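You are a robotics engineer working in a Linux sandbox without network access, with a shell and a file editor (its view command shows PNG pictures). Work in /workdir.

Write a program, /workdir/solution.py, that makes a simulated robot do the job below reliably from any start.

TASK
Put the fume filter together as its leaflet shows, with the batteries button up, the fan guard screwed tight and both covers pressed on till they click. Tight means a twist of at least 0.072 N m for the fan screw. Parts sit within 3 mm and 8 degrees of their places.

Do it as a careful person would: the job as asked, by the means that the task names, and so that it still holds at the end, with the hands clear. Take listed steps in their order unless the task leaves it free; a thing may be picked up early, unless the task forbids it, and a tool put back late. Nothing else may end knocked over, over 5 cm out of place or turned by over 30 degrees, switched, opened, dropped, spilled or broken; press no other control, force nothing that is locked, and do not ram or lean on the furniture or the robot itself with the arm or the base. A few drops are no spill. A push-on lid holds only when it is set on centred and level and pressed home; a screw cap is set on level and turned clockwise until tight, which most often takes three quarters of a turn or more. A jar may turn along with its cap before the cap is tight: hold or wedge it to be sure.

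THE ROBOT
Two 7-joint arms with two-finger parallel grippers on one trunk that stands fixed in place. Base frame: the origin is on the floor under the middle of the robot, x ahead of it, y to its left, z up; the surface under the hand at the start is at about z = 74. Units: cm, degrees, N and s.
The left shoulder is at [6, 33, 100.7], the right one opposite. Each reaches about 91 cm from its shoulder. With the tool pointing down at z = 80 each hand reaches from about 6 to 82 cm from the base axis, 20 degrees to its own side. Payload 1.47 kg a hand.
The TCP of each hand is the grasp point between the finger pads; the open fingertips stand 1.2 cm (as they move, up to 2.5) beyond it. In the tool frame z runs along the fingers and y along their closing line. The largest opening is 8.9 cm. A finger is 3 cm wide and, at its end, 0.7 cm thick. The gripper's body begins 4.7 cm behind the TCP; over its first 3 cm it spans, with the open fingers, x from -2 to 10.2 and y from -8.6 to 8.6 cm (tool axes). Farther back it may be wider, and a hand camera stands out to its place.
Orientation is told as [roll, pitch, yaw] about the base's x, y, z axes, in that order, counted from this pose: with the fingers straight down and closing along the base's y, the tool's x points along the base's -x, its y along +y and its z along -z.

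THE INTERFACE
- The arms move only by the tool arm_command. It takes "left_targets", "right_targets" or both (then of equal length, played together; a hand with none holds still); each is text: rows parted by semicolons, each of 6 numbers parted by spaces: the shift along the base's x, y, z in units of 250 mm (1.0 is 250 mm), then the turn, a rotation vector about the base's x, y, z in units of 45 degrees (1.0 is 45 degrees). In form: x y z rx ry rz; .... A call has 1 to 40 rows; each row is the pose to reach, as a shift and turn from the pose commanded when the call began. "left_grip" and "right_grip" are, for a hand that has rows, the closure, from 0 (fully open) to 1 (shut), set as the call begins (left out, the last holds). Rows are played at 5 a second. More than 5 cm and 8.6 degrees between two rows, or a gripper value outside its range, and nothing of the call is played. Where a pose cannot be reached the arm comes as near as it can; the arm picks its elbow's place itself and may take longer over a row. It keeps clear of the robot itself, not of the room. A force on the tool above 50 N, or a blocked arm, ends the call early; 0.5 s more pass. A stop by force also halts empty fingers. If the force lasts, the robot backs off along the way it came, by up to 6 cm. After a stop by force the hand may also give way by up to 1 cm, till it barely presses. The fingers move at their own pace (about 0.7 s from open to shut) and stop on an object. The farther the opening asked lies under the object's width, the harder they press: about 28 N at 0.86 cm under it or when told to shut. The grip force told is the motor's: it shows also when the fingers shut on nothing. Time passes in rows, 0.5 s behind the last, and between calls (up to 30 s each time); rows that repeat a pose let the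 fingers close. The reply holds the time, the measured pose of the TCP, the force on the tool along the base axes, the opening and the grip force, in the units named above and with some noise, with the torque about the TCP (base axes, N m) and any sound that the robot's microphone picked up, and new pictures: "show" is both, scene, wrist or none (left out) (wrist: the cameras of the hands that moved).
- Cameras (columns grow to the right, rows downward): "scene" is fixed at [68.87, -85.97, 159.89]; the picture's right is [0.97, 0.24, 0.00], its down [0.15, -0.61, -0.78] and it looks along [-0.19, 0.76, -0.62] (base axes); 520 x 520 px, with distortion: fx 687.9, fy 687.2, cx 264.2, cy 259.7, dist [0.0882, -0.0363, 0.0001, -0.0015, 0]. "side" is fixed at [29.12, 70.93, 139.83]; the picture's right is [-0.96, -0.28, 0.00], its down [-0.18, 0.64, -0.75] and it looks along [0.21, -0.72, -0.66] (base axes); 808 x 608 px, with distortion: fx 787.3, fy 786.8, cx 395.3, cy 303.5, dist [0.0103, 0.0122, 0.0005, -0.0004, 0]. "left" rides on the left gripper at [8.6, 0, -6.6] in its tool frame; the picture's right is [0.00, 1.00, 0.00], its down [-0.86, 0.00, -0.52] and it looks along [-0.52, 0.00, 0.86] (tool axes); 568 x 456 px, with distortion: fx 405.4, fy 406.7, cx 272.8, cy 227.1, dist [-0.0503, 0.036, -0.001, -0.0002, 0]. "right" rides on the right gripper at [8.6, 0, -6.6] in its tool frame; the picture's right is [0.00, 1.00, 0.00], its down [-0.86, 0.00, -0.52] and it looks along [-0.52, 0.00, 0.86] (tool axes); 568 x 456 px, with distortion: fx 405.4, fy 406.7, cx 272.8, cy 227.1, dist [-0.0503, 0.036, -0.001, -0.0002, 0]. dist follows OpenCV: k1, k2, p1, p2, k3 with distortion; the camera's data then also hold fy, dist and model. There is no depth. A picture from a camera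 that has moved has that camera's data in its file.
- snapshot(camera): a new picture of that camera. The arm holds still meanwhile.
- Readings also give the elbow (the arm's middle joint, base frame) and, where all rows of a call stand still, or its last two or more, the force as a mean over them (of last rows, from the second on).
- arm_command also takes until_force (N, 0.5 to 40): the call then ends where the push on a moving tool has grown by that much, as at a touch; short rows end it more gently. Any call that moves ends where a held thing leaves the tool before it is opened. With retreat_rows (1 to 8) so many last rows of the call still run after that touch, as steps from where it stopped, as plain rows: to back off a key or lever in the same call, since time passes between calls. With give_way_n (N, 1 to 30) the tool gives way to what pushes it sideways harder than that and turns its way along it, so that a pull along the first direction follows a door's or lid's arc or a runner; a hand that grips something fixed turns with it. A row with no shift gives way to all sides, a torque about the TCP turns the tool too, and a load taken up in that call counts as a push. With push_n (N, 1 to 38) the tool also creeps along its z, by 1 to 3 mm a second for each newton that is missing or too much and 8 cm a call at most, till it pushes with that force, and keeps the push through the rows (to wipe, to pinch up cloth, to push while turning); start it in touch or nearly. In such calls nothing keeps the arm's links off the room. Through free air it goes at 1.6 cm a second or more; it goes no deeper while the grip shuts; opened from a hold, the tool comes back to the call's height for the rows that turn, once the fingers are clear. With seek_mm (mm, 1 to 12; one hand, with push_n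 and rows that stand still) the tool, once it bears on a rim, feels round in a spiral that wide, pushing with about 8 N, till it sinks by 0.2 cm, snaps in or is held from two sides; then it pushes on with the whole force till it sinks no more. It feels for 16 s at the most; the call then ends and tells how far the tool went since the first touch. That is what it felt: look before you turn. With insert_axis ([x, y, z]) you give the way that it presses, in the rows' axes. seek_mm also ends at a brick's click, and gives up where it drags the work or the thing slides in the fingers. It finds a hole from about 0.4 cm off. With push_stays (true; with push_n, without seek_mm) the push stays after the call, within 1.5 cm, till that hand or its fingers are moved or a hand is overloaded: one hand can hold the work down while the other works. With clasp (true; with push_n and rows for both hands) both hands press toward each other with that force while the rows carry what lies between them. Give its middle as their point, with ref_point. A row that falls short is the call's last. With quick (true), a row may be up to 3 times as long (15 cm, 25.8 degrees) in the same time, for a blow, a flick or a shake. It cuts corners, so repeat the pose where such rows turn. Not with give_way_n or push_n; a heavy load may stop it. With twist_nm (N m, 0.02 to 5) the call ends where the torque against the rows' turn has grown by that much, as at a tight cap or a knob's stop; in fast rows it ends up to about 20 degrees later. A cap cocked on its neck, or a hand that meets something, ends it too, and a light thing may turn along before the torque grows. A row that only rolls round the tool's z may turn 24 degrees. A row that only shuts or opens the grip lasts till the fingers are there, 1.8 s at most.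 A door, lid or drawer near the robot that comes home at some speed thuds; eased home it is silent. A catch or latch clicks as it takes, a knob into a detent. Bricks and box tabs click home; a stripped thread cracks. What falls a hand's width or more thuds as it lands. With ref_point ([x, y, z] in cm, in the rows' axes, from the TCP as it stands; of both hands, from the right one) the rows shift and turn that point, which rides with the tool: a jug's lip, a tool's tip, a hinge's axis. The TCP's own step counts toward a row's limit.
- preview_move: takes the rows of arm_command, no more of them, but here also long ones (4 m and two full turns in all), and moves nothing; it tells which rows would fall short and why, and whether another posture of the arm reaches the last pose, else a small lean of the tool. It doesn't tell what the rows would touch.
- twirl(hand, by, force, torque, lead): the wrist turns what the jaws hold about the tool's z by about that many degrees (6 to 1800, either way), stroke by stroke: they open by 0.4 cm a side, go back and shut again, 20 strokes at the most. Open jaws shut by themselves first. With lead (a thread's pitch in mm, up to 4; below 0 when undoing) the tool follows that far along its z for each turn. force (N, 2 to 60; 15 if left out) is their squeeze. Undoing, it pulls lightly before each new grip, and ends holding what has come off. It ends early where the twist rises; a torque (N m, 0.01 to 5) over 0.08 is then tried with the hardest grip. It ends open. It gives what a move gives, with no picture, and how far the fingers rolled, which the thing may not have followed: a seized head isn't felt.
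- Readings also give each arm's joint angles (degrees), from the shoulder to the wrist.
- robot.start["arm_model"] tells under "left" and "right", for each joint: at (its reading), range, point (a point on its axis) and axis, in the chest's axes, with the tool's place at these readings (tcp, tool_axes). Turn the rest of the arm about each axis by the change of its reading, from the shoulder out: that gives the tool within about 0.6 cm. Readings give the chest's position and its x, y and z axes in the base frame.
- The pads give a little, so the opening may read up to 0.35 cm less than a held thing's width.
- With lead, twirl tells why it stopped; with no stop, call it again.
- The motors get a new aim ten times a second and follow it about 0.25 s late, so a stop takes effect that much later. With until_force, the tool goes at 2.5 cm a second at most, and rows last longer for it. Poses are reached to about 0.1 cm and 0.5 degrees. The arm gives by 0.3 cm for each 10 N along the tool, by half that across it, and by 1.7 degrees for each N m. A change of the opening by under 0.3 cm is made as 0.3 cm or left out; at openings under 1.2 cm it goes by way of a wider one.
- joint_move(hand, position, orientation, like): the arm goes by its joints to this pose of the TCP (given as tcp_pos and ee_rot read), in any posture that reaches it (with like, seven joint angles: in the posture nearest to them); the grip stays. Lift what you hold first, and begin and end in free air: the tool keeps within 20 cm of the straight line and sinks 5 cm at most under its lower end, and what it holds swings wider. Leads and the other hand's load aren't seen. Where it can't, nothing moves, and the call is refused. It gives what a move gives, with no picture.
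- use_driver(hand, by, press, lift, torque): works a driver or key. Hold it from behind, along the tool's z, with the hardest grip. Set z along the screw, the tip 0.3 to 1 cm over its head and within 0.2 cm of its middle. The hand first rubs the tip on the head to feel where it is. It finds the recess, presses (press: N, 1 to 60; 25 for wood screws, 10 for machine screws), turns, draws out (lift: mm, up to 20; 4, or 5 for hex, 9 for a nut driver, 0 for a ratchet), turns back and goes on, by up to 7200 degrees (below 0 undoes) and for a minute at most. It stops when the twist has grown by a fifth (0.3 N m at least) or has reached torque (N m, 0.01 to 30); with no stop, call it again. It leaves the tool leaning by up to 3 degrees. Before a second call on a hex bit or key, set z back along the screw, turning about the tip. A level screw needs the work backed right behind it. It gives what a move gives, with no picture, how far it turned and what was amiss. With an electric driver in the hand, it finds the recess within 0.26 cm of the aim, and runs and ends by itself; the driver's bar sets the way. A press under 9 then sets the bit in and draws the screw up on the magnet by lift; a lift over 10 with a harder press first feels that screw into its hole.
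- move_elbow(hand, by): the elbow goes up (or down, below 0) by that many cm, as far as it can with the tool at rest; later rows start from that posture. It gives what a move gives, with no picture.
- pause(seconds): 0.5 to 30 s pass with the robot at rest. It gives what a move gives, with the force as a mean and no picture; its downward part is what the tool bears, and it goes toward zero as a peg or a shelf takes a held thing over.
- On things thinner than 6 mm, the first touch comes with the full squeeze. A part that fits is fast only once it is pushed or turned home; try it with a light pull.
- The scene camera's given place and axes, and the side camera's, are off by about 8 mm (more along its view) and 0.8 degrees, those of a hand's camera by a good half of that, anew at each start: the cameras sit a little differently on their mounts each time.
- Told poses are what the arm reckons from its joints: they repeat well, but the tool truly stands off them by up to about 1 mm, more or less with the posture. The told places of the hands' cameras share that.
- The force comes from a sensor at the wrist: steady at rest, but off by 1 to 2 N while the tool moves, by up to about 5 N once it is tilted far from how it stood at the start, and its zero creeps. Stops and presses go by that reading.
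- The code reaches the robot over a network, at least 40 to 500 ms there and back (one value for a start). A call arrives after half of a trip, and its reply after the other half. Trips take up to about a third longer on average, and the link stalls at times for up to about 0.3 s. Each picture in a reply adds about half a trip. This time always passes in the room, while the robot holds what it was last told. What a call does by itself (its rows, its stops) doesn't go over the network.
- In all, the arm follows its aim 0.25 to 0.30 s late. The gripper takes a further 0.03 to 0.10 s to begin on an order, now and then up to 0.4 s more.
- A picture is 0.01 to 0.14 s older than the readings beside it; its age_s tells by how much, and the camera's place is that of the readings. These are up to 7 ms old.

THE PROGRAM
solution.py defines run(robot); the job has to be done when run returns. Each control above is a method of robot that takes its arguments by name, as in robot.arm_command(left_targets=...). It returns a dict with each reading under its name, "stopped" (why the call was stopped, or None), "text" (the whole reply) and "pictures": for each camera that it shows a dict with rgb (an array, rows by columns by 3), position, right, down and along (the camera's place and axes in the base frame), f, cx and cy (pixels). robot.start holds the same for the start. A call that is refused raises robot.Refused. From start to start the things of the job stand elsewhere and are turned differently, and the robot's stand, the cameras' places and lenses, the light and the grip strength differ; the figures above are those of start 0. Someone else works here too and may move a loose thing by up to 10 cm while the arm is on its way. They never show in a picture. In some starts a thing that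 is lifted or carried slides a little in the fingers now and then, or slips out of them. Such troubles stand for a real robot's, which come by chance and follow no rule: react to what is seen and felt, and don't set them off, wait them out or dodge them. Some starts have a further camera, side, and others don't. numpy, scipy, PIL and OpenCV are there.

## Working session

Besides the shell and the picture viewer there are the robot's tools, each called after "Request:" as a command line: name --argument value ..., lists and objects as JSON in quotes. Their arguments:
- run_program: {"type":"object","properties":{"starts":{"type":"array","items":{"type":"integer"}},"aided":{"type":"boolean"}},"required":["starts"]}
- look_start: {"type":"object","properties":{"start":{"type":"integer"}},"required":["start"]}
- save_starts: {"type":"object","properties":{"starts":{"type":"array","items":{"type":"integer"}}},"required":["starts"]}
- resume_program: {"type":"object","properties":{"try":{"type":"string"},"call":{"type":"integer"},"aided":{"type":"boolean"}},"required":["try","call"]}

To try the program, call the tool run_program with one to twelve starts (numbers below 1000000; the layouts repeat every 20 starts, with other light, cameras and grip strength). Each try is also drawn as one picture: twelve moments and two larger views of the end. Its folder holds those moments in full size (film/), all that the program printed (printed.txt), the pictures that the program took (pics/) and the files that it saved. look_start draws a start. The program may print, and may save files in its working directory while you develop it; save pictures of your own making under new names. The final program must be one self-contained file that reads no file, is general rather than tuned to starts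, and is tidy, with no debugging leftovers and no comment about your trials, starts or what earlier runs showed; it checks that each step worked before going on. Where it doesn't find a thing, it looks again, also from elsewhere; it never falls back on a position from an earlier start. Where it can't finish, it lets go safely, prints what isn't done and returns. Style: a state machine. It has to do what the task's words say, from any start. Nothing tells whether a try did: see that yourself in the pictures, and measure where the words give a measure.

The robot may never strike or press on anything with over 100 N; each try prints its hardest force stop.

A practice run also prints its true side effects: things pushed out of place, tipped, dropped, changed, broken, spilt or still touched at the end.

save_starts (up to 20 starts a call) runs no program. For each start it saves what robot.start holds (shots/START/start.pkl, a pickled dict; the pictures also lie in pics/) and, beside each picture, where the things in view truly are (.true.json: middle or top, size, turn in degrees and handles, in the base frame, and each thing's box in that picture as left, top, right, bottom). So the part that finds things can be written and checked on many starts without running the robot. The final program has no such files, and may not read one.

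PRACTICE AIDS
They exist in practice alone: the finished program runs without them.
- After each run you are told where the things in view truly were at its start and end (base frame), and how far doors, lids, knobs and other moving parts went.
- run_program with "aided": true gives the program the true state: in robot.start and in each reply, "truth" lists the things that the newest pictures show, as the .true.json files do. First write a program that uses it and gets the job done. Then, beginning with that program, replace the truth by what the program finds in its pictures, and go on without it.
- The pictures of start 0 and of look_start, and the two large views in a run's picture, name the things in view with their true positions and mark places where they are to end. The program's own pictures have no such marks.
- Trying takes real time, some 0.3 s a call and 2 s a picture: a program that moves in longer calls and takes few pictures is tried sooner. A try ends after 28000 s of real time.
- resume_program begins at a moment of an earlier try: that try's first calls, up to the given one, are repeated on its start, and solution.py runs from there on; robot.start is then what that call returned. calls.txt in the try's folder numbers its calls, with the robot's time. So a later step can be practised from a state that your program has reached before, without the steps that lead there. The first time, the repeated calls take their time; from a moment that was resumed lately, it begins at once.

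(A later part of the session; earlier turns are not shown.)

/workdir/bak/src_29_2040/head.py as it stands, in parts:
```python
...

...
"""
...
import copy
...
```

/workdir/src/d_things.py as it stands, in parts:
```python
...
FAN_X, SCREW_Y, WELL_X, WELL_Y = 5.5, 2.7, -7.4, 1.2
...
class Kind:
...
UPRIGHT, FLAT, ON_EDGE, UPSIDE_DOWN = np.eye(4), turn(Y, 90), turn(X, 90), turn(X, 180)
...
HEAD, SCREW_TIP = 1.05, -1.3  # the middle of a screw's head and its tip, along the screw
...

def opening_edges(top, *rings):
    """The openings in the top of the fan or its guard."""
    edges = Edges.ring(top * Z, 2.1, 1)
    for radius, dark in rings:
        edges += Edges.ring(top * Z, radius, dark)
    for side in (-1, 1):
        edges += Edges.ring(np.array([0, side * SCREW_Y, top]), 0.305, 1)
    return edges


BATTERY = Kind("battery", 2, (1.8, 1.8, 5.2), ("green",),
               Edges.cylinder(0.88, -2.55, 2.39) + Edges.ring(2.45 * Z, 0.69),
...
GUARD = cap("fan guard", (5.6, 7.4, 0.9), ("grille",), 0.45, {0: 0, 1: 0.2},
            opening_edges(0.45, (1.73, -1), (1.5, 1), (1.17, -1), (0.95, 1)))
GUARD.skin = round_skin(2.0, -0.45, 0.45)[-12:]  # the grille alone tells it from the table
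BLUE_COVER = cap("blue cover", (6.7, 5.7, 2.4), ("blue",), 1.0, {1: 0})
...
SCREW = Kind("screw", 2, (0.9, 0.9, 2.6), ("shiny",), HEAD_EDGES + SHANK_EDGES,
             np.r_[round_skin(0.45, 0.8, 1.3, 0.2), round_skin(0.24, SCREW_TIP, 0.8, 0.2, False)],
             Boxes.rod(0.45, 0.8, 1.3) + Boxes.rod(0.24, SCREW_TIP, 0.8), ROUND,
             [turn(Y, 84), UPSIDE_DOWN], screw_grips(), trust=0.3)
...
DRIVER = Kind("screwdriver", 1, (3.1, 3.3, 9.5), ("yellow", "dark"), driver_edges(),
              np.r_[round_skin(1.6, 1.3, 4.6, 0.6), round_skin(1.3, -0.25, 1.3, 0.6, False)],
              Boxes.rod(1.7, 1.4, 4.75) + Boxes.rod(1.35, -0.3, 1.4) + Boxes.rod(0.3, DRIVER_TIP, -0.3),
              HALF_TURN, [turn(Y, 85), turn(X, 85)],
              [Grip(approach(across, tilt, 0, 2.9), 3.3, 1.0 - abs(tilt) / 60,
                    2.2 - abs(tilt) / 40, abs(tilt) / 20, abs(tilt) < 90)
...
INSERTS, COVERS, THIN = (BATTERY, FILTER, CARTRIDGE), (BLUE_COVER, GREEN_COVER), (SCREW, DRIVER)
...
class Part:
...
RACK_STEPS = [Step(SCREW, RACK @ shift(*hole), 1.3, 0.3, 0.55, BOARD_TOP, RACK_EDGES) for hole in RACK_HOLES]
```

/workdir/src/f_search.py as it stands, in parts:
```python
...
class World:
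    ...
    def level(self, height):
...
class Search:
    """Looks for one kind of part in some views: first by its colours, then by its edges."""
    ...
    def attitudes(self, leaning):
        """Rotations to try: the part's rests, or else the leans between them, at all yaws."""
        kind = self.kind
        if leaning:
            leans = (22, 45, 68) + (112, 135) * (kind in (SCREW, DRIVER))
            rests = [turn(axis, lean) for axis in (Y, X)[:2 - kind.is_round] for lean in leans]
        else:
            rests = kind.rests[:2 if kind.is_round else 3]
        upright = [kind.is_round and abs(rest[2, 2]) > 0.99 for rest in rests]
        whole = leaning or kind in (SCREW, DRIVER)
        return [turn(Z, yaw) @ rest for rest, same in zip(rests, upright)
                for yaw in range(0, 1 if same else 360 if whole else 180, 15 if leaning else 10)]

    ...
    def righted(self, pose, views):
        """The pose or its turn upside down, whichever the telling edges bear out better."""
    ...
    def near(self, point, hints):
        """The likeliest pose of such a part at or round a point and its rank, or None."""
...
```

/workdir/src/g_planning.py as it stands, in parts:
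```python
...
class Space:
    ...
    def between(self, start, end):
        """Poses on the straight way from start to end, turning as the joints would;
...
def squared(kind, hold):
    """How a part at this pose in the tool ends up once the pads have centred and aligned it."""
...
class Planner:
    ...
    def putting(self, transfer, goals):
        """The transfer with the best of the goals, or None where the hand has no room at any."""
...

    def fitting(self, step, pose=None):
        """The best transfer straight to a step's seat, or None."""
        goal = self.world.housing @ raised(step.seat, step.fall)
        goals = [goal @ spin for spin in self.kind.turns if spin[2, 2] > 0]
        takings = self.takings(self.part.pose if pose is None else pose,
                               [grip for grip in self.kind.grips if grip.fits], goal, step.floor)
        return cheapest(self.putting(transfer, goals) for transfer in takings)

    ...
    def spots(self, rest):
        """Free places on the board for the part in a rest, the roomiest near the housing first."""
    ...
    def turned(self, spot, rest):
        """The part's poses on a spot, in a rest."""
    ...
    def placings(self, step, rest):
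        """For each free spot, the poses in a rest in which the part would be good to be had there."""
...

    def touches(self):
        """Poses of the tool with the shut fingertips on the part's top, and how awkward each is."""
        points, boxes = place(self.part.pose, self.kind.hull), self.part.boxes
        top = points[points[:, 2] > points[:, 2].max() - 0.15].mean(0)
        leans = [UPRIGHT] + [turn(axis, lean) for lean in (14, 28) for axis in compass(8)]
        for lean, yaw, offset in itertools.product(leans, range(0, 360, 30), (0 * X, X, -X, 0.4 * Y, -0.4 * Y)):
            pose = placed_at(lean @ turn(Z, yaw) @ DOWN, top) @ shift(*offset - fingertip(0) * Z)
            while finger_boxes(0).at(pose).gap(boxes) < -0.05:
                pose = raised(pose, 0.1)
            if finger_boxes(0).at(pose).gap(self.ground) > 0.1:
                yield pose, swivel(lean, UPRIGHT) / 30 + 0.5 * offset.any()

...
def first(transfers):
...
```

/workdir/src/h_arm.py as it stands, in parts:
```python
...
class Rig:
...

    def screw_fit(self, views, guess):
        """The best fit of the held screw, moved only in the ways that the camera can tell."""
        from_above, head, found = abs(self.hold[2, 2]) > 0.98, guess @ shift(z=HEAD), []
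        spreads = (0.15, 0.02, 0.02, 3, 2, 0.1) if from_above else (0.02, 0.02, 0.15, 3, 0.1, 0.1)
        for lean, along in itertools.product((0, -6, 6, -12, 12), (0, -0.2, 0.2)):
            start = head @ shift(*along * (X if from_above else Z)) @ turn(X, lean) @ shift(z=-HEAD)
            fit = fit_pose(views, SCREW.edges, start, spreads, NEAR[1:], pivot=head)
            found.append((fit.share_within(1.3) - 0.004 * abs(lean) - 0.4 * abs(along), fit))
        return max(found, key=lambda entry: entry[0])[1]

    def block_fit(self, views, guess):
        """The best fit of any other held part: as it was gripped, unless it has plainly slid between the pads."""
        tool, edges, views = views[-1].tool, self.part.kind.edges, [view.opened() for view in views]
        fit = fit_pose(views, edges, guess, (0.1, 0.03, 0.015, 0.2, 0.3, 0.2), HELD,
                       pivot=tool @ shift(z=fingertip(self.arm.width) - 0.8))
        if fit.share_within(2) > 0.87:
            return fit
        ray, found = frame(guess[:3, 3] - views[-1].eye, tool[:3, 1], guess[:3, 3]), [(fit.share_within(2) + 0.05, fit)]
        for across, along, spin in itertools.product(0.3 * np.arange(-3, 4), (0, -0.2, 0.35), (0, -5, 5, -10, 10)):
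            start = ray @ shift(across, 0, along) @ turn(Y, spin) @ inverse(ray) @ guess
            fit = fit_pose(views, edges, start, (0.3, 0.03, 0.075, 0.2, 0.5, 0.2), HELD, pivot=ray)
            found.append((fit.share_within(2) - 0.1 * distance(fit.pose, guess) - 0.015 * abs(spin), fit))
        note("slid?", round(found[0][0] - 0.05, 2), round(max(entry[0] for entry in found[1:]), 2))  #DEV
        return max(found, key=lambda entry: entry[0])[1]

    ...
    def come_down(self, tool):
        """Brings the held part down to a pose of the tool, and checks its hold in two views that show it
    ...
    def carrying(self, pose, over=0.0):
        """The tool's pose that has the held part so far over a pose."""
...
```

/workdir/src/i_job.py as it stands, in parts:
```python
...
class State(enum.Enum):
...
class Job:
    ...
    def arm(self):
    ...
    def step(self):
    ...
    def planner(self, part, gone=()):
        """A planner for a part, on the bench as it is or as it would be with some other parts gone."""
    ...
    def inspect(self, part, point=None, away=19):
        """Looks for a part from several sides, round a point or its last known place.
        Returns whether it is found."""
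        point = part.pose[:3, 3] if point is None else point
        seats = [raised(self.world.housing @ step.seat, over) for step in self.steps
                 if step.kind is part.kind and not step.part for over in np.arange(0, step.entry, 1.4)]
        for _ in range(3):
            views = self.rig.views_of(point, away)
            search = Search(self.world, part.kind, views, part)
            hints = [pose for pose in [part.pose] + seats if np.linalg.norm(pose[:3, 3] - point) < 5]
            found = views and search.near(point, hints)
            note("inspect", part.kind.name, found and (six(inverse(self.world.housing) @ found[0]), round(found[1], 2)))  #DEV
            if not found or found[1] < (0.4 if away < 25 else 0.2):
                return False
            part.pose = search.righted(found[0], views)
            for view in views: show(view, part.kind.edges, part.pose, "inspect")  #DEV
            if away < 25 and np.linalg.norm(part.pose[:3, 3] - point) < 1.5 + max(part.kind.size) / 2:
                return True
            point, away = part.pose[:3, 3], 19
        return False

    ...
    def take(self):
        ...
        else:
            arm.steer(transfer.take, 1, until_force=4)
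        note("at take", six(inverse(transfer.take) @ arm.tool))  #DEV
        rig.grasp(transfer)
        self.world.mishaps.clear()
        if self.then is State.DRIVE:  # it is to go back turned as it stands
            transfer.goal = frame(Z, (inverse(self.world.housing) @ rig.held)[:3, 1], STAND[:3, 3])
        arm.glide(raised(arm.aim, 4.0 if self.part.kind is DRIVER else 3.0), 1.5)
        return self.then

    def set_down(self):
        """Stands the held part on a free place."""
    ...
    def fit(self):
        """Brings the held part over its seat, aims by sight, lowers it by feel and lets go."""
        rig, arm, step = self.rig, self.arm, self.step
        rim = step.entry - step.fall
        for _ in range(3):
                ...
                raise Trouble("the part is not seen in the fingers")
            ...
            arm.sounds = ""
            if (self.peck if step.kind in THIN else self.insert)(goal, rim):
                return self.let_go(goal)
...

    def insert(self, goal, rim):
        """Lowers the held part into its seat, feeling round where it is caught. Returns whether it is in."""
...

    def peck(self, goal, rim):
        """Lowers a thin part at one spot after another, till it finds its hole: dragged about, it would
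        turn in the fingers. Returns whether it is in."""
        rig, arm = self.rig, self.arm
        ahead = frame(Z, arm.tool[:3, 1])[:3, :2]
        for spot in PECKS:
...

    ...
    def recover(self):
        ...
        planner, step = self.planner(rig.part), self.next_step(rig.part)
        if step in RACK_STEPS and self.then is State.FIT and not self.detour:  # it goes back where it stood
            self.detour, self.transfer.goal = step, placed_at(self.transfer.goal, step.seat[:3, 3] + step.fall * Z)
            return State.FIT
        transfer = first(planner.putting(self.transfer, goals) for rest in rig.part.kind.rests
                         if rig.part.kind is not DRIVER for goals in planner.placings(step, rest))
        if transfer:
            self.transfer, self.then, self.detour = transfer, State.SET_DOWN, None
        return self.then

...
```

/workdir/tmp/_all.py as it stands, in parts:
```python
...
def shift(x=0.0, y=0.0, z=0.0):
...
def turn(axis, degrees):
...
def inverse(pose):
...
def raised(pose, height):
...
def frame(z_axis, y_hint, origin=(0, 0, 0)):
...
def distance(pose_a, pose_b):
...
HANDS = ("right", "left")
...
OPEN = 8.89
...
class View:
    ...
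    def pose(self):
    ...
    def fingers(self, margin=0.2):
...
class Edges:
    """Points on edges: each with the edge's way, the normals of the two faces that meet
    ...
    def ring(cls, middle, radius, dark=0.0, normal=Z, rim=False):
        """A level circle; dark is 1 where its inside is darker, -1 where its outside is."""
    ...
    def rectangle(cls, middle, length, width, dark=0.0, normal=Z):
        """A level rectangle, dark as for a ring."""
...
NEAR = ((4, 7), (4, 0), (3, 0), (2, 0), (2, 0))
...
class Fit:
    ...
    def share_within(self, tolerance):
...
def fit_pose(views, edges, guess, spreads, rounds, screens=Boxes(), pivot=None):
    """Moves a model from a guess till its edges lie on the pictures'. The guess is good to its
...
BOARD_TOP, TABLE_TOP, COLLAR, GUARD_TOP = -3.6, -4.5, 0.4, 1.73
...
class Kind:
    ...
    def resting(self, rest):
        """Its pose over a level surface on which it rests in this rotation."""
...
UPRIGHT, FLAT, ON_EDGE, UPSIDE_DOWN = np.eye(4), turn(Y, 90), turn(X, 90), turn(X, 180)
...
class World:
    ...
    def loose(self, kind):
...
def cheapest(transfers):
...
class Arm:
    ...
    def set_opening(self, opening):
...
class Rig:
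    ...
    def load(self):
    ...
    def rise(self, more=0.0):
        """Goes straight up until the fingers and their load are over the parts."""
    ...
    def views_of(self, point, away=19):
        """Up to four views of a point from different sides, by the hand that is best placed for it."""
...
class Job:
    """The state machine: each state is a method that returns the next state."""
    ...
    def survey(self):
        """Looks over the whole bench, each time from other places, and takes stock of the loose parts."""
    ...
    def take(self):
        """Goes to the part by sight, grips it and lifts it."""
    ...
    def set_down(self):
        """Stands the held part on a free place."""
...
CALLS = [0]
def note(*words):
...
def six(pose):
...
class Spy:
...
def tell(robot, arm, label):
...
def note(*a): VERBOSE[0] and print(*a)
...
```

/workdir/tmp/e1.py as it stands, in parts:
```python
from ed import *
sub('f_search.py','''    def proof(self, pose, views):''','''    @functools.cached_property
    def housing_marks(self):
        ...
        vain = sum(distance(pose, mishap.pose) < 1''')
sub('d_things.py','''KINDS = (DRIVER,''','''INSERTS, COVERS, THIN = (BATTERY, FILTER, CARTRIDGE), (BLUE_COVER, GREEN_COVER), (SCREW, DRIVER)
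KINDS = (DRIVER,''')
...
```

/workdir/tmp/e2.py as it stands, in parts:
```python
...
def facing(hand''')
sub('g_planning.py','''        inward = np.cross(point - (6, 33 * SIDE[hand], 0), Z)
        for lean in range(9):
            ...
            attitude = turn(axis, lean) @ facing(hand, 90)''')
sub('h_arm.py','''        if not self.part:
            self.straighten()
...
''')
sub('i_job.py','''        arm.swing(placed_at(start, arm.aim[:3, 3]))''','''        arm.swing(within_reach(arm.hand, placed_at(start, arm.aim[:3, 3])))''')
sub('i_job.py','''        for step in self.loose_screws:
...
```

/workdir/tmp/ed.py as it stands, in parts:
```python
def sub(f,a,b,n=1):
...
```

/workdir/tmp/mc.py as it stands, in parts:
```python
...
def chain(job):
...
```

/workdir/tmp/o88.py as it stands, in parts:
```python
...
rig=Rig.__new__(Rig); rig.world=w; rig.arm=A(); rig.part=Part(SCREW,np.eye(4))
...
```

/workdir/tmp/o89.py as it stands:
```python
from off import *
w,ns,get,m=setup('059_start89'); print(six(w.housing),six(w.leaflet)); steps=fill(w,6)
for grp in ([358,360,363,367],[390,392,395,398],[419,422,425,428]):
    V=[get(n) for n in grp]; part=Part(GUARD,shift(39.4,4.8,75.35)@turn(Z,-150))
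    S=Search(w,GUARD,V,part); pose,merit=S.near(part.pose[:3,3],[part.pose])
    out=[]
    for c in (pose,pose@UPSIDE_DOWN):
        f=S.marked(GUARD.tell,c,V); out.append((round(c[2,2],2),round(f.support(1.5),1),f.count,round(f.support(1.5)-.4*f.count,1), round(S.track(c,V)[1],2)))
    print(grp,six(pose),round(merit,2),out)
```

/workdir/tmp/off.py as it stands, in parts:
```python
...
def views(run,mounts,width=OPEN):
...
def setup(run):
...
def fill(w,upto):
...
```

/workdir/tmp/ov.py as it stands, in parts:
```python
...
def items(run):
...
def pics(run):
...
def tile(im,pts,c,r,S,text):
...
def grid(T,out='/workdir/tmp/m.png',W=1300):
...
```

```bash
cd /workdir/tmp; rm -f sds.pkl; cat > e_fix.py <<'EOF'
from ed import *
between('d_things.py','def opening_edges(','BATTERY = Kind(','''def opening_edges(level, grille=None, normal=Z):
    """The openings at a level of the fan or its guard, and the rings of a grille at its level."""
    edges = Edges.ring(level * Z, 2.1, 1, normal)
    for radius, dark in ((1.73, -1), (1.5, 1), (1.17, -1), (0.95, 1)) if grille else ():
        edges += Edges.ring(grille * Z, radius, dark, normal)
    for side in (-1, 1):
        edges += Edges.ring(np.array([0, side * SCREW_Y, level]), 0.305, 1, normal)
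    return edges


''')
sub('d_things.py','''            opening_edges(0.45, (1.73, -1), (1.5, 1), (1.17, -1), (0.95, 1)))
''','''            opening_edges(0.45, 0.45) + opening_edges(0.08, 0.22, -Z))
GUARD.tell = Edges.rectangle(-0.45 * Z, 5.09, 6.89, 1, -Z)
GUARD.edges += GUARD.tell
''')
sub('f_search.py','''            leans = (22, 45, 68) + (112, 135) * (kind in (SCREW, DRIVER))
''','''            leans = (22, 45, 68) + (112, 135) * (kind in (SCREW, DRIVER, GUARD)) + (158,) * (kind is GUARD)
''')
sub('f_search.py','''kind.rests[:2 if kind.is_round else 3]''','''kind.rests[:2 if kind.is_round else 4 if kind is GUARD else 3]''')
sub('f_search.py','''        whole = leaning or kind in (SCREW, DRIVER)
''','''        whole = leaning or kind in (SCREW, DRIVER, GUARD)
''')
between('h_arm.py','    def screw_fit(','    def block_fit(','''    def screw_fit(self, views, guess):
        """The best fit of the held screw, moved only in the ways that the camera can tell. It starts from
        close steps round the square hold: the glint on the shank draws a fit that starts farther off."""
        tool, from_above, found = views[-1].tool, abs(guess[:3, 2] @ views[-1].tool[:3, 2]) > 0.98, []
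        head = tool @ squared(SCREW, inverse(tool) @ guess) @ shift(z=HEAD)
        spreads = (0.15, 0.02, 0.02, 3, 2, 0.1) if from_above else (0.02, 0.02, 0.15, 3, 0.1, 0.1)
        for lean, along in itertools.product(range(-9, 10, 3), (0, -0.2, 0.2)):
            start = head @ shift(*along * (X if from_above else Z)) @ turn(X, lean) @ shift(z=-HEAD)
            fit = fit_pose(views, SCREW.edges, start, spreads, NEAR[1:], pivot=head)
            found.append((fit.share_within(1.3) - 0.6 * abs(fit.pose[:3, 2] @ tool[:3, 1]) - 0.4 * abs(along), fit))
        return max(found, key=lambda entry: entry[0])[1]

''')
sub('g_planning.py','''        goal = self.world.housing @ raised(step.seat, step.fall)
        goals = [goal @ spin for spin in self.kind.turns if spin[2, 2] > 0]
        takings = self.takings(self.part.pose if pose is None else pose,
                               [grip for grip in self.kind.grips if grip.fits], goal, step.floor)
''','''        goals = self.seats(step)
        takings = self.takings(self.part.pose if pose is None else pose,
                               [grip for grip in self.kind.grips if grip.fits], goals[0], step.floor)
''')
sub('g_planning.py','''    def fitting(self, step, pose=None):''','''    def seats(self, step):
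        """The poses in which the part may be let go at a step's seat."""
        return [self.world.housing @ raised(step.seat, step.fall) @ spin for spin in self.kind.turns if spin[2, 2] > 0]

    def fitting(self, step, pose=None):''')
sub('g_planning.py','''    def touches(self):''','''    def relief(self, transfer, step):
        """The transfer that holds the part, with a free place as its goal; or None. A screw that cannot be
        laid down is stood on its tip aslant, and falls over."""
        places = itertools.chain.from_iterable(self.placings(step, rest) for rest in self.kind.rests)
        slants = (self.turned(spot, turn(Y, lean)) for lean in (25, -25) for spot in self.spots(FLAT))
        return first(self.putting(transfer, goals)
                     for goals in itertools.chain(places, slants if self.kind is SCREW else ()))

    def touches(self):''')
between('i_job.py','''        if step in RACK_STEPS and self.then is State.FIT and not self.detour:''','''        return self.then

    def finish''','''        if step in RACK_STEPS and self.then is State.FIT and not self.detour:  # it goes back where it stood
            if transfer := planner.putting(self.transfer, planner.seats(step)):
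                self.transfer, self.detour = transfer, step
                return State.FIT
        if rig.part.kind is not DRIVER and (transfer := planner.relief(self.transfer, step)):
            self.transfer, self.then, self.detour = transfer, State.SET_DOWN, None
''')
sub('i_job.py','''        for _ in range(3):
            view = rig.come_down(rig.carrying(self.world.housing''','''        for spin in (0, 90, 45):
            view = rig.come_down(rig.carrying(self.world.housing''')
sub('i_job.py','''            if (self.peck if step.kind in THIN else self.insert)(goal, rim):''','''            if self.peck(goal, rim, spin) if step.kind in THIN else self.insert(goal, rim):''')
sub('i_job.py','''    def peck(self, goal, rim):
        """Lowers a thin part at one spot after another, till it finds its hole: dragged about, it would
        turn in the fingers. Returns whether it is in."""''','''    def peck(self, goal, rim, spin):
        """Lowers a thin part at one spot after another of a pattern that is turned by spin, till it finds
        its hole: dragged about, it would turn in the fingers. Returns whether it is in."""''')
sub('i_job.py','''ahead = frame(Z, arm.tool[:3, 1])[:3, :2]''','''ahead = (frame(Z, arm.tool[:3, 1]) @ turn(Z, spin))[:3, :2]''')
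EOF
python3 e_fix.py && python3 o89.py && python3 o88.py | grep -v housing; cat > o89b.py <<'EOF'
from off import *
w,ns,get,m=setup('059_start89'); steps=fill(w,6)
for grp,pt in (([296,298,300,303],(51.5,2,79.5)),([305,308,310,313],(51.5,2,79.5)),([315,317,321,324],(51,-5.5,76))):
    V=[get(n) for n in grp]; part=Part(GUARD,shift(*pt)); t=time.time()
    S=Search(w,GUARD,V,part); pose,merit=S.near(part.pose[:3,3],[part.pose])
    print(grp,six(pose),pose[2,2].round(2),round(merit,2),S.righted(pose,V)[2,2].round(2),round(time.time()-t,1))
EOF
python3 o89b.py; sed -n 262,300p ../runs/059_start89/calls.txt | awk '{printf "%s %s %s | ", $1,$2,substr($4,1,5)} END{print ""}'; sed -n 215,262p ../runs/059_start89/calls.txt | awk '{printf "%s %s %s | ", $1,$2,substr($4,1,5)} END{print ""}'; ls x_*.py
```

```text
[ 51.58   7.46  78.53   0.04  -0.03 -90.07] [ 66.92   2.15  74.04  48.59 -47.79 -79.48]
[358, 360, 363, 367] [  39.46    4.63   75.37   45.68 -174.1    -0.  ] 0.89 [(np.float64(-1.0), np.float32(383.5), 384, np.float32(229.9), np.float64(0.89)), (np.float64(1.0), np.float64(0.0), 0, np.float64(0.0), np.float64(0.37))]
[390, 392, 395, 398] [  39.45    4.76   75.38 -173.99  -46.1    -0.01] 0.89 [(np.float64(-1.0), np.float32(383.0), 384, np.float32(229.4), np.float64(0.89)), (np.float64(1.0), np.float64(0.0), 0, np.float64(0.0), np.float64(0.39))]
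[419, 422, 425, 428] [  39.54    4.71   75.37   46.11 -173.99    0.  ] 0.91 [(np.float64(-1.0), np.float32(384.0), 384, np.float32(230.4), np.float64(0.91)), (np.float64(1.0), np.float64(0.0), 0, np.float64(0.0), np.float64(0.38))]
[ 51.53  -2.45  78.54   0.     0.03 -89.97]
right [-0.35 -0.46  0.73  0.25  0.   -0.06] [ 0.    0.01 -0.   -0.01 -0.   -0.01] [ 0. -0.  0.  0.  0.  0.]
left [ 0.21 -0.39 -0.72  0.32  0.03  0.04] [-0.01  0.01 -0.01  0.01  0.    0.01] [ 0.08  0.05  0.09 -0.01  0.03 -0.01]
hold0 [  0.     0.     3.26   0.   180.     0.  ]
tool [48.81 -7.78 85.81  0.14  0.03 60.09] tilt 0.1384843006028106
hold screw [-0.056 -0.056  3.259] [ 3.17 -0.52  0.01] [-0.056 -0.056 -0.003] 0.73 90
  axis in tool [ 0.009  0.055 -0.998] tip [-0.067 -0.128  4.556] head [-0.046  0.002  2.21 ]
guard [ 0.   -0.    0.02  0.13  0.05  0.33] 0.91 246
  hole [48.832 -7.808 80.28 ]
tool [49.21 -8.04 85.77 12.32  5.22 59.96] tilt 12.77554127493503
hold screw [-0.064 -0.046  3.258] [-0.8   0.07 -0.01] [-0.008  0.011 -0.001] 0.65 92
  axis in tool [ 0.008  0.041 -0.999] tip [-0.074 -0.099  4.557] head [-0.055 -0.002  2.209]
guard [ 0.01  0.    0.02  0.03 -0.02 -0.1 ] 0.91 259
  hole [48.762 -7.738 80.285]
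tool [49.44 -8.13 85.62 22.65 11.16 58.95] tilt 24.128544277109313
hold screw [-0.049 -0.023  3.26 ] [-1.2  -1.17 -0.03] [0.014 0.023 0.002] 0.63 92
  axis in tool [ 0.028  0.02  -0.999] tip [-0.086 -0.05   4.559] head [-0.02  -0.002  2.211]
guard [ 0.02 -0.01  0.03  0.11 -0.02 -0.09] 0.91 253
  hole [48.699 -7.624 80.295]
[296, 298, 300, 303] [  49.34   -6.99   75.88 -132.57 -111.26    8.04] -0.99 0.77 -0.99 1.3
[305, 308, 310, 313] [  49.34   -6.98   75.92 -132.49 -111.24    7.64] -0.99 0.76 -0.99 1.3
[315, 317, 321, 324] [  49.35   -6.98   75.89 -132.62 -111.37    8.06] -0.99 0.81 -0.99 1.5
262 449.1 joint | 263 451.7 joint | 264 451.9 snaps | 265 457.7 joint | 266 457.9 snaps | 267 460.6 joint | 268 460.8 snaps | 269 463.2 joint | 270 463.4 snaps | 271 466.0 joint | 272 468.6 joint | 273 468.9 snaps | 274 479.2 joint | 275 479.3 snaps | 276 482.1 joint | 277 482.3 snaps | 278 483.9 joint | 279 485.6 joint | 280 485.8 snaps | 281 488.5 joint | 282 491.1 joint | 283 491.2 snaps | 284 501.8 joint | 285 502.0 snaps | 286 504.8 joint | 287 504.9 snaps | 288 507.6 joint | 289 507.7 snaps | 290 510.4 joint | 291 513.0 joint | 292 513.2 snaps | 293 519.1 joint | 294 522.3 joint | 295 524.4 arm_c | 296 526.3 joint | 297 529.1 joint | 298 529.3 snaps | 299 532.6 arm_c | 300 532.8 snaps | 
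215 371.9 arm_c | 216 373.2 arm_c | 217 373.3 snaps | 218 376.0 joint | 219 378.4 joint | 220 379.5 arm_c | 221 381.9 joint | 222 384.1 joint | 223 384.2 snaps | 224 387.4 arm_c | 225 387.6 snaps | 226 388.6 arm_c | 227 389.7 arm_c | 228 390.8 arm_c | 229 395.3 arm_c | 230 395.4 snaps | 231 397.2 arm_c | 232 397.4 snaps | 233 400.5 arm_c | 234 401.4 arm_c | 235 402.3 arm_c | 236 404.9 arm_c | 237 406.4 arm_c | 238 413.9 arm_c | 239 415.0 arm_c | 240 416.2 arm_c | 241 417.3 arm_c | 242 418.6 arm_c | 243 418.7 snaps | 244 422.1 joint | 245 423.2 arm_c | 246 425.4 joint | 247 425.5 snaps | 248 428.8 arm_c | 249 428.9 snaps | 250 430.2 arm_c | 251 432.0 arm_c | 252 433.1 arm_c | 253 437.3 arm_c | 254 438.4 arm_c | 255 439.7 joint | 256 440.8 joint | 257 440.9 snaps | 258 443.7 joint | 259 443.9 snaps | 260 446.3 joint | 261 446.5 snaps | 262 449.1 joint | 
x_cover.py
x_drag.py
x_drop.py
x_probe.py
x_rel.py
x_stress.py
x_tw.py
```

```bash
cd /workdir/tmp; cat > x_final.py <<'EOF'

def from_final(robot, run, done):
    job = Job(robot); w = job.world
    w.housing, w.leaflet, ms = pickle.load(open(f'/workdir/tmp/off_{run}.pkl', 'rb'))
    for h in HANDS: job.rig.arms[h].mount.__dict__.update(ms[h])
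    for s in job.steps[:done]:
        s.part = Part(s.kind, w.housing @ s.seat, True); w.parts.append(s.part)
    job.calibrated, job.surveys, job.state = True, 1, State.SURVEY
    job.rig.arm = min(job.rig.arms.values(), key=lambda a: distance(a.tool, w.housing))
    job.rig.rise(); job.arm.set_opening(OPEN)
    return job
def move_to_rest(job, part, rest):
    P = job.planner(part); board = raised(job.world.housing, BOARD_TOP)
    for grips in (part.kind.grips, part.kind.spares):
        T = sorted(P.takings(part.pose, grips, board @ part.kind.resting(rest), BOARD_TOP), key=lambda t: t.cost)[:20]
        for spot in P.spots(rest):
            poses = P.turned(spot, rest)
            if abs(rest[2, 2]) < .5:
                down = P.turned(spot, UPSIDE_DOWN)
                poses = [p for p in poses if first(P.putting(t, down) for t in P.takings(p, part.kind.grips, down[0], BOARD_TOP))]
            t = cheapest(P.putting(x, poses) for x in T)
            if t:
                note('SPOIL', t.hand, t.grip.tilt, six(t.goal))
                job.part, job.transfer, job.then = part, t, State.SET_DOWN
                job.take(); job.set_down(); goal = job.world.housing @ t.goal
                if (part.pose[:3, 2] @ goal[:3, 2]) < 0: part.pose = part.pose @ UPSIDE_DOWN
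                return True
    note('SPOIL none')
def run(robot):
    robot = Spy(robot); t0 = robot.start['time']
    name, done, stop, spoil = min(EXPS.items(), key=lambda e: abs(e[0] - t0))[1]
    job = from_final(robot, name, done)
    job.steps_all = job.steps
    try:
        if spoil:
            job.state = job.survey(); part = job.world.loose(job.step.kind)[0]
            for rest in spoil: move_to_rest(job, part, rest)
            note('SPOILT', CALLS[0]); job.rig.views_of(part.pose[:3, 3], 14)
            job.world.parts.remove(part); job.part = None; job.setbacks = 0; job.state = State.SURVEY
        if stop is not None:
            old = Job.plan
            Job.plan = lambda self: State.FINISH if all(s.part for s in self.steps[:stop]) else old(self)
        job.run()
    except Exception:
        import traceback; note(traceback.format_exc()); raise
    note('END', f'cpu={time.process_time():.0f}')
MOST_SETBACKS = 10
EOF
cat > x_exps.py <<'EOF'
EXPS = {439.7: ('059_start89', 6, 7, None), 373.3: ('059_start89', 5, 6, (FLAT, UPSIDE_DOWN))}
EOF
python3 build.py dev x_final.py x_exps.py
```

```text
2985 lines
```

Request:
resume_program --try "059_start89" --call 255

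```text
start 89: the program ran to its end; ended at 1051 s after 232 calls; force stops 0; side effects: none; picture: runs/060_start89/film.png
truly, at the start (base frame, cm): green battery middle [41.9, 9.8, 77.5], turned -111.0 degrees; green battery middle [61.6, 27.0, 77.5], turned 136.0 degrees; yellow dust filter middle [45.5, 34.0, 77.5], turned -90.0 degrees; carbon cartridge middle [43.9, 27.1, 77.5], turned 38.0 degrees; carbon cartridge middle [33.8, 28.6, 77.5], turned 153.0 degrees; filter fan middle [32.2, -7.2, 75.6], turned 0.0 degrees; fan guard middle [54.0, -24.7, 75.3], turned -168.0 degrees; fan screw middle [46.5, -7.9, 75.2], turned -39.0 degrees; fan screw middle [34.3, -0.6, 75.2], turned 130.0 degrees; green battery cover middle [32.3, 36.2, 76.1], turned 55.0 degrees; blue cartridge cover middle [31.2, 12.7, 76.1], turned 150.0 degrees; stubby screwdriver middle [42.0, -18.7, 79.7], turned 95.0 degrees; fume filter housing middle [51.5, 7.5, 76.9], turned -90.0 degrees; fume filter parts board middle [46.0, 7.5, 75.9], turned -90.0 degrees; folded teal t-shirt middle [47.6, 59.1, 76.9], turned -89.0 degrees; folded teal t-shirt middle [49.3, 59.6, 74.9], turned -91.0 degrees
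truly, at the end (base frame, cm): green battery middle [52.6, 15.0, 77.9], turned -110.0 degrees; green battery middle [50.3, 14.9, 77.9], turned -101.0 degrees; yellow dust filter middle [51.4, 12.0, 77.9], turned -90.0 degrees; carbon cartridge middle [51.5, 10.0, 77.9], turned 90.0 degrees; carbon cartridge middle [51.5, 7.9, 77.9], turned 90.0 degrees; filter fan middle [51.4, 2.0, 79.2], turned -90.0 degrees; fan guard middle [51.4, 2.0, 79.8], turned 90.0 degrees; fan screw middle [46.4, -7.9, 75.2], turned -40.0 degrees; fan screw middle [34.3, -0.6, 75.2], turned 130.0 degrees; green battery cover middle [32.3, 36.2, 76.1], turned 55.0 degrees; blue cartridge cover middle [31.2, 12.7, 76.1], turned 150.0 degrees; folded teal t-shirt middle [47.6, 59.1, 76.9], turned -89.0 degrees; folded teal t-shirt middle [49.3, 59.6, 74.9], turned -91.0 degrees; stubby screwdriver middle [42.0, -18.6, 79.7], turned 95.0 degrees
set_down, fan guard: the part has left the fingers
Not done: screw, screw, screwdriver, blue cover, green cover, tightening a screw, tightening a screw
```

Request:
resume_program --try "059_start89" --call 217

```text
start 89: the program ran to its end; ended at 842 s after 235 calls; force stops 0; side effects: none; picture: runs/061_start89/film.png
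truly, at the start (base frame, cm): green battery middle [41.9, 9.8, 77.5], turned -111.0 degrees; green battery middle [61.6, 27.0, 77.5], turned 136.0 degrees; yellow dust filter middle [45.5, 34.0, 77.5], turned -90.0 degrees; carbon cartridge middle [43.9, 27.1, 77.5], turned 38.0 degrees; carbon cartridge middle [33.8, 28.6, 77.5], turned 153.0 degrees; filter fan middle [32.2, -7.2, 75.6], turned 0.0 degrees; fan guard middle [54.0, -24.7, 75.3], turned -168.0 degrees; fan screw middle [46.5, -7.9, 75.2], turned -39.0 degrees; fan screw middle [34.3, -0.6, 75.2], turned 130.0 degrees; green battery cover middle [32.3, 36.2, 76.1], turned 55.0 degrees; blue cartridge cover middle [31.2, 12.7, 76.1], turned 150.0 degrees; stubby screwdriver middle [42.0, -18.7, 79.7], turned 95.0 degrees; fume filter housing middle [51.5, 7.5, 76.9], turned -90.0 degrees; fume filter parts board middle [46.0, 7.5, 75.9], turned -90.0 degrees; folded teal t-shirt middle [47.6, 59.1, 76.9], turned -89.0 degrees; folded teal t-shirt middle [49.3, 59.6, 74.9], turned -91.0 degrees
truly, at the end (base frame, cm): green battery middle [52.7, 14.9, 77.9], turned -109.0 degrees; green battery middle [50.3, 14.9, 77.9], turned -101.0 degrees; yellow dust filter middle [51.5, 12.0, 77.9], turned -90.0 degrees; carbon cartridge middle [51.5, 10.1, 77.9], turned 90.0 degrees; carbon cartridge middle [51.5, 7.8, 77.9], turned 90.0 degrees; filter fan middle [51.5, 2.1, 79.2], turned -90.0 degrees; fan guard middle [54.0, -24.7, 75.3], turned -168.0 degrees; fan screw middle [46.4, -7.9, 75.2], turned -39.0 degrees; fan screw middle [34.2, -0.7, 75.2], turned 130.0 degrees; green battery cover middle [32.3, 36.2, 76.1], turned 55.0 degrees; blue cartridge cover middle [31.2, 12.7, 76.1], turned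 150.0 degrees; folded teal t-shirt middle [47.6, 59.1, 76.9], turned -89.0 degrees; folded teal t-shirt middle [49.3, 59.6, 74.9], turned -91.0 degrees; stubby screwdriver middle [41.9, -18.7, 79.7], turned 95.0 degrees
check, fan: the part is not seen in its seat
Not done: fan guard, screw, screw, screwdriver, blue cover, green cover, tightening a screw, tightening a screw
```

```bash
cd /workdir; for r in 060 061; do echo "--- $r"; grep -E '^(==|plan|inspect|found|TROUBLE|SPOIL|seated|hold|slid|BUG|lowered|sight)' runs/${r}_start89/log.txt | cut -c1-190; done
```

```text
--- 060
== SURVEY @1 fan guard setbacks=0 cpu=1 wall=455
found blue cover [  -5.13  -20.23   -2.45   -0.01   -0.06 -120.11] 0.72
found green cover [-28.62 -19.2   -2.43  -0.03   0.05 145.47] 0.89
found fan guard [ 14.52  -2.14  -2.58 170.71 -14.62  -1.57] 0.73
inspect fan guard (array([  14.51,   -2.15,   -2.58,  -15.19, -178.29,   13.55]), np.float64(0.88))
holder [ 0.08  0.09  0.   -0.    0.    0.19] 0.89 304
holder [ 0.09  0.11  0.   -0.    0.    0.1 ] 0.87 353
found screw [  8.3  -17.12  -3.24  18.82  82.45 -20.97] 0.52
inspect screw (array([  8.24, -17.16,  -3.24,  16.63,  82.79, -18.54]), np.float64(0.73))
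holder [ 0.08  0.09  0.   -0.    0.    0.19] 0.89 304
holder [ 0.09  0.11  0.   -0.    0.    0.1 ] 0.87 353
found screw [ -9.58   4.86  -2.08  21.88  37.35 -58.  ] 0.34
inspect screw (array([ -2.11,   3.98,   1.08, -96.77,  11.94, 137.52]), np.float64(0.42))
inspect screw (array([ -8.91,   1.4 ,   1.05, -16.  ,  22.19,  70.23]), np.float64(0.55))
inspect screw (array([-22.78, -19.67,  -2.55, -26.87,  39.42,  64.75]), np.float64(0.63))
holder [ 0.08  0.09  0.   -0.    0.    0.19] 0.89 304
holder [ 0.09  0.11  0.   -0.    0.    0.1 ] 0.87 353
found screw [-27.38  -6.58  -2.14  65.51  64.36 -72.8 ] 0.29
inspect screw (array([-26.11, -19.84,  -2.45, -19.53,  43.53,  45.51]), np.float64(0.46))
inspect screw (array([ -24.42,  -20.53,   -3.24,  118.29,    4.33, -131.35]), np.float64(0.37))
holder [ 0.08  0.09  0.   -0.    0.    0.19] 0.89 304
holder [ 0.09  0.11  0.   -0.    0.    0.1 ] 0.87 353
found screw [  2.38   1.06   0.91  41.36  32.87 -96.67] 0.28
holder [ 0.15  0.04  0.   -0.    0.    0.08] 0.96 80
holder [ 0.05  0.08 -0.    0.    0.    0.06] 0.98 56
inspect screw (array([ -0.23,   3.1 ,   1.29, -25.05,  14.92, 116.42]), np.float64(0.28))
== PLAN @96 fan guard setbacks=0 cpu=189 wall=879
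plan fan guard left SET_DOWN  tilt 120  w 5.6 6.5 cost 7.32 [ 14.51  -2.15  -2.58 170.72 -14.54  -0.83] [  0.   -12.    -3.15 155.88  90.     0.  ]
== TAKE @96 fan guard setbacks=0 cpu=190 wall=880
sight [-0.02  0.02 -0.05  0.12  0.15 -0.05] 0.94
sight [ 0.03  0.02  0.   -0.08 -0.09  0.04] 0.93
== SET_DOWN @104 fan guard setbacks=0 cpu=190 wall=902
hold fan guard [0.15 0.04 4.38] [-0.54 -0.39  0.41] [0.23 0.04 0.1 ] 0.81 880
lowered [ 0.01  0.03  0.1   0.15  0.11 -0.03]
inspect fan guard (array([  -0.11,  -12.07,   -3.15,   89.85, -155.95,    0.07]), np.float64(0.9))
== PLAN @124 fan guard setbacks=0.5 cpu=193 wall=942
plan fan guard left SET_DOWN  tilt 120  w 5.6 7.4 cost 7.42 [ -0.11 -12.07  -3.15 155.92  89.84  -0.02] [  0.   -12.     0.08  80.93  46.72  46.72]
== TAKE @124 fan guard setbacks=0.5 cpu=195 wall=943
sight [ 0.02  0.03 -0.   -0.    0.   -0.17] 0.92
sight [ 0.01 -0.01 -0.01 -0.    0.    0.06] 0.64
== SET_DOWN @133 fan guard setbacks=0.5 cpu=195 wall=957
slid? 0.48 0.45
hold fan guard [-0.82  0.05  3.36] [ 0.03 -0.38 -0.01] [-0.21  0.05  0.03] 0.35 824
lowered [-0.07  0.01  0.08 -0.07  0.13 -0.09]
inspect fan guard (array([ -0.4 , -12.03,   0.11,  80.82,  46.87,  46.86]), np.float64(0.37))
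== LOCATE @152 fan guard setbacks=1.0 cpu=211 wall=1015
inspect fan guard (array([ -0.4 , -12.02,   0.12,  80.83,  46.87,  46.85]), np.float64(0.4))
== PLAN @164 fan guard setbacks=1.0 cpu=226 wall=1054
plan fan guard left SET_DOWN  tilt 35  w 5.6 7.4 cost 2.72 [ -0.4  -12.02   0.12  80.83  46.87  46.85] [   0.    -12.     -3.15    0.      0.   -120.  ]
== TAKE @164 fan guard setbacks=1.0 cpu=228 wall=1056
sight [-0.01  0.01 -0.01  0.   -0.   -0.02] 0.76
sight [ 0.   -0.02  0.   -0.01  0.01 -0.02] 0.52
== SET_DOWN @173 fan guard setbacks=1.0 cpu=228 wall=1078
TROUBLE the part has left the fingers
== RECOVER @174 fan guard setbacks=2.0 cpu=228 wall=1084
== LOCATE @175 fan guard setbacks=2.0 cpu=228 wall=1085
inspect fan guard (array([-6.01, -8.89, -3.17, -0.05, -0.02, -5.21]), np.float64(0.9))
inspect fan guard (array([ -5.99,  -8.87,  -3.16,  -0.03,   0.06, 174.77]), np.float64(0.93))
== PLAN @197 fan guard setbacks=2.0 cpu=236 wall=1132
== REVIEW @197 fan guard setbacks=2.0 cpu=236 wall=1132
seated? [-0.06 -0.03 -0.03 -0.15 -0.05  0.11] 0.75
== PLAN @206 fan guard setbacks=2.0 cpu=238 wall=1148
plan fan guard left FIT  tilt 0  w 5.6 7.4 cost 1.19 [-5.99 -8.87 -3.16 -0.04 -0.02 -5.23] [5.5  0.   1.28 0.   0.   0.  ]
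== TAKE @206 fan guard setbacks=2.0 cpu=238 wall=1148
sight [-0.01 -0.01 -0.01 -0.   -0.    0.15] 0.95
sight [ 0.    0.01 -0.01 -0.    0.   -0.  ] 0.8
== FIT @214 fan guard setbacks=2.0 cpu=238 wall=1159
hold fan guard [-0.08  0.    1.88] [ 0.01  0.16 -0.11] [-0.09  0.    0.05] 0.79 688
lowered [ 0.02 -0.02  0.54 -0.26  0.09 -0.21]
lowered [-0.04 -0.21  0.01 -0.37 -0.71  0.38]
== CHECK @230 fan guard setbacks=2.0 cpu=239 wall=1209
seated? [ 0.07 -0.06  0.03  0.1  -0.23  0.  ] 0.7
== PLAN @231 screw setbacks=0 cpu=239 wall=1210
== FINISH @231 screw setbacks=0 cpu=239 wall=1210
--- 061
found fan [ 14.7  -19.33  -2.91  -0.05   0.03  89.87] 0.69
found blue cover [  -5.24  -20.27   -2.44   -0.02   -0.05 -120.42] 0.78
found green cover [-28.73 -19.11  -2.44  -0.03   0.05 144.75] 0.84
found fan guard [ 32.26   2.41  -3.15  -0.04   0.03 102.1 ] 0.74
inspect fan guard (array([ 32.25,   2.42,  -3.15,  -0.03,  -0.03, -77.81]), np.float64(0.83))
holder [ 0.03 -0.04 -0.   -0.    0.   -0.18] 0.95 281
holder [ 0.02 -0.05  0.   -0.    0.   -0.17] 0.93 329
found screw [  15.43   -5.1    -3.24 -111.02   17.46  123.26] 0.76
inspect screw (array([  15.44,   -5.12,   -3.24, -112.41,   15.18,  124.8 ]), np.float64(0.77))
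holder [ 0.03 -0.04 -0.   -0.    0.   -0.18] 0.95 281
holder [ 0.02 -0.05  0.   -0.    0.   -0.17] 0.93 329
found screw [  8.18 -17.23  -3.24  18.15  82.56 -20.22] 0.61
inspect screw (array([  8.22, -17.25,  -3.24,  19.97,  82.26, -22.25]), np.float64(0.68))
SPOIL left 34.99999999999999 [  0.   -12.    -1.11  23.51  87.75 -23.51]
sight [ 0.    0.05 -0.01  0.    0.01 -0.24] 0.95
sight [ 0.05 -0.    0.   -0.01  0.01  0.41] 0.98
hold fan [-0.23 -0.01  2.38] [0.1  0.31 0.08] [-0.14 -0.01 -0.  ] 0.82 406
lowered [-0.    0.01 -0.05 -0.11  0.05  0.12]
inspect fan (array([  -0.09,  -12.08,   -1.12, -110.5 ,   29.54,  110.46]), np.float64(0.77))
SPOIL left 119.99999999999999 [  0.   -12.    -2.9   46.59 173.87   0.  ]
sight [-0.02 -0.05 -0.01  0.    0.   -0.04] 0.87
sight [-0.   -0.01  0.02  0.    0.    0.56] 0.85
hold fan [-0.15 -0.01  3.54] [-0.01  0.12  0.17] [-0.11 -0.01  0.01] 0.89 266
lowered [ 0.03  0.01 -0.04  0.14  0.06  0.05]
inspect fan (array([ -0.09, -12.04,  -2.91,  -0.03,   0.06, 150.21]), np.float64(0.83))
SPOILT 111
== SURVEY @123 fan setbacks=0 cpu=35 wall=577
found fan [ -0.08 -12.02  -2.89  -0.03   0.06 150.19] 0.84
== PLAN @149 fan setbacks=0 cpu=46 wall=612
plan fan right FIT  tilt 0  w 5.0 6.8 cost 1.38 [ -0.08 -12.02  -2.89  -0.03   0.06 150.19] [ 5.5 -0.   0.7  0.   0.   0. ]
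== TAKE @149 fan setbacks=0 cpu=46 wall=612
sight [-0.02 -0.02 -0.01  0.    0.   -0.36] 0.74
sight [ 0.03  0.01 -0.01 -0.   -0.    0.21] 0.7
== FIT @157 fan setbacks=0 cpu=46 wall=626
slid? 0.19 0.66
hold fan [0.06 0.   2.96] [-0.11 -3.15 -0.02] [0.   0.   0.72] 0.6 412
lowered [ 0.14 -0.    0.1   0.17 -0.5  -0.08]
== CHECK @169 fan setbacks=0 cpu=48 wall=648
seated? [ 0.02  0.16  0.06  2.69  0.17 -0.13] 0.6
TROUBLE the part is not seen in its seat
== RECOVER @170 fan setbacks=1 cpu=49 wall=649
== LOCATE @171 fan setbacks=1 cpu=49 wall=650
seated? [-0.    0.23  0.21  3.41  0.14  0.1 ] 0.53
inspect fan (array([ 5.53,  0.17,  1.08, -0.05, -0.01,  0.47]), np.float64(0.41))
== PLAN @190 fan setbacks=1 cpu=76 wall=702
plan fan right FIT  tilt 0  w 5.0 6.8 cost 1.46 [ 5.53  0.17  1.08 -0.05 -0.01  0.47] [ 5.5 -0.   0.7  0.   0.   0. ]
== TAKE @190 fan setbacks=1 cpu=76 wall=702
sight [ 0.21 -0.01 -0.    0.   -0.    0.55] 0.28
sight [ 0.07 -0.02 -0.   -0.   -0.   -0.22] 0.22
== FIT @198 fan setbacks=1 cpu=76 wall=727
slid? 0.38 0.62
hold fan [-0.15  0.    2.5 ] [-0.14  3.15  0.28] [-0.18  0.    0.33] 0.57 412
lowered [ 0.14  0.03  0.28  0.24 -0.1   0.06]
lowered [-0.14  0.07  0.23 -0.37 -0.4  -1.3 ]
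slid? 0.66 0.66
hold fan [-0.16  0.    2.49] [-0.01  0.47 -0.23] [-0.01  0.   -0.  ] 0.58 412
lowered [-0.03 -0.05  0.29 -0.06  0.03  0.36]
lowered [-0.15 -0.01 -0.1  -0.46  0.53  0.19]
== CHECK @232 fan setbacks=1 cpu=81 wall=832
seated? [-0.04 -0.01 -0.09 -0.32  0.06  0.15] 0.65
== PLAN @233 fan guard setbacks=0 cpu=81 wall=833
== FINISH @233 fan guard setbacks=0 cpu=81 wall=833
```

```bash
cd /workdir; P=runs/061_start89/pics; grep -n "look" runs/061_start89/log.txt | awk '{print $2}' | tr '\n' ' '; echo; ls $P | grep png | sed 's/.png//g; s/_left/l/g; s/_right/r/g' | tr '\n' ' '; cat tmp/ov.py | head -30
```

```text
#3 #5 #7 #9 #11 #14 #16 #18 #20 #23 #26 #29 #31 #33 #35 #38 #41 #43 #46 #49 #52 #58 #60 #65 #67 #74 #76 #78 #83 #86 #88 #93 #95 #103 #105 #108 #111 #113 #115 #119 #123 #125 #127 #129 #131 #133 #135 #139 #141 #143 #145 #147 #149 #152 #154 #159 #161 #170 #174 #176 #178 #181 #183 #185 #187 #190 #193 #195 #200 #202 #209 #216 #218 #227 #233 
254r 257r 259r 261r 263r 265r 269l 271l 273l 275l 279r 282r 285r 287r 290r 292r 295r 298r 301r 304r 307r 310r 317l 319l 324l 326l 334l 336l 338l 343l 347l 349l 354l 356l 365l 367l 370l 373l 375l 377l 381l 386l 388l 390l 392l 394l 396l 398l 402r 404r 406r 408r 411r 413r 416r 418r 423r 425r 435r 439r 441r 443r 446r 448r 451r 453r 456r 459r 462r 467r 469r 476r 484r 486r 495r 501r """ov.py run calls(a-b or a,b) [labels] [radius] [scale]: overlay crops"""
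import sys,pickle,glob,cv2,numpy as np
def items(run):
    with open(f'/workdir/runs/{run}/shown.pkl','rb') as f:
        while True:
            try: yield pickle.load(f)
            except EOFError: return
def pics(run):
    import re,os
    looks=[int(m.group(1)) for l in open(f'/workdir/runs/{run}/log.txt') for m in [re.match(r'  #(\d+) look',l)] if m]
    files=sorted((f for f in glob.glob(f'/workdir/runs/{run}/pics/*.png') if not os.path.basename(f).startswith('000_')),key=lambda f:int(os.path.basename(f).split('_')[0]))
    return dict(zip(looks,files[-len(looks):]))
def tile(im,pts,c,r,S,text):
    c=np.round(c if c is not None else (284,260)).astype(int); c=np.clip(c,r,np.array(im.shape[1::-1])-r)
    a=cv2.resize(im[c[1]-r:c[1]+r,c[0]-r:c[0]+r],None,fx=S,fy=S,interpolation=cv2.INTER_CUBIC); a=(255*(a/255.)**.75).astype(np.uint8)
    for q in (pts-(c-r)+.5)*S-.5: cv2.circle(a,tuple((q*16).astype(int)),12,(0,0,255),-1,16,4)
    cv2.putText(a,text,(3,14),0,.45,(0,255,255),1,16); return a
def grid(T,out='/workdir/tmp/m.png',W=1300):
    n=max(1,min(len(T),W//T[0].shape[1])); T=T+[np.zeros_like(T[0])]*(-len(T)%n)
    cv2.imwrite(out,np.vstack([np.hstack(T[i:i+n]) for i in range(0,len(T),n)]))
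if __name__=='__main__':
    T=[]; r=int(sys.argv[1]); S=float(sys.argv[2])
    for spec in sys.argv[3:]:
        run,calls,*lab=spec.split(':'); P=pics(run)
        want=set()
        for c in calls.split(','): a,*b=map(int,c.split('-')); want|=set(range(a,(b or [a])[0]+1))
        seen=set()
        for n,label,pts,c,*_ in items(run):
            if n in want and (not lab or label in lab[0].split(',')): T.append(tile(cv2.imread(P[n]),pts,c,r,S,f'{run[9:]} {n} {label}')); seen.add(n)
        if not lab or 'raw' in lab[0]: T+=[tile(cv2.imread(P[n]),np.zeros((0,2)),None,r,S,f'{run[9:]} {n}') for n in sorted(want) if n in P and n not in seen]
```

```bash
cd /workdir; cat > tmp/v1.py <<'EOF'
import ov,cv2,numpy as np
P=ov.pics('061_start89'); T=[]
for n in (58,60,74,76,78,83,86,88,103,105,113,115,119,123,154,159,161,170,233):
    T.append(ov.tile(cv2.imread(P[n]),np.zeros((0,2)),(284,240),130,1.15,str(n)))
ov.grid(T,W=1520)
EOF
cd tmp; python3 v1.py
```

```text
(no output)
```

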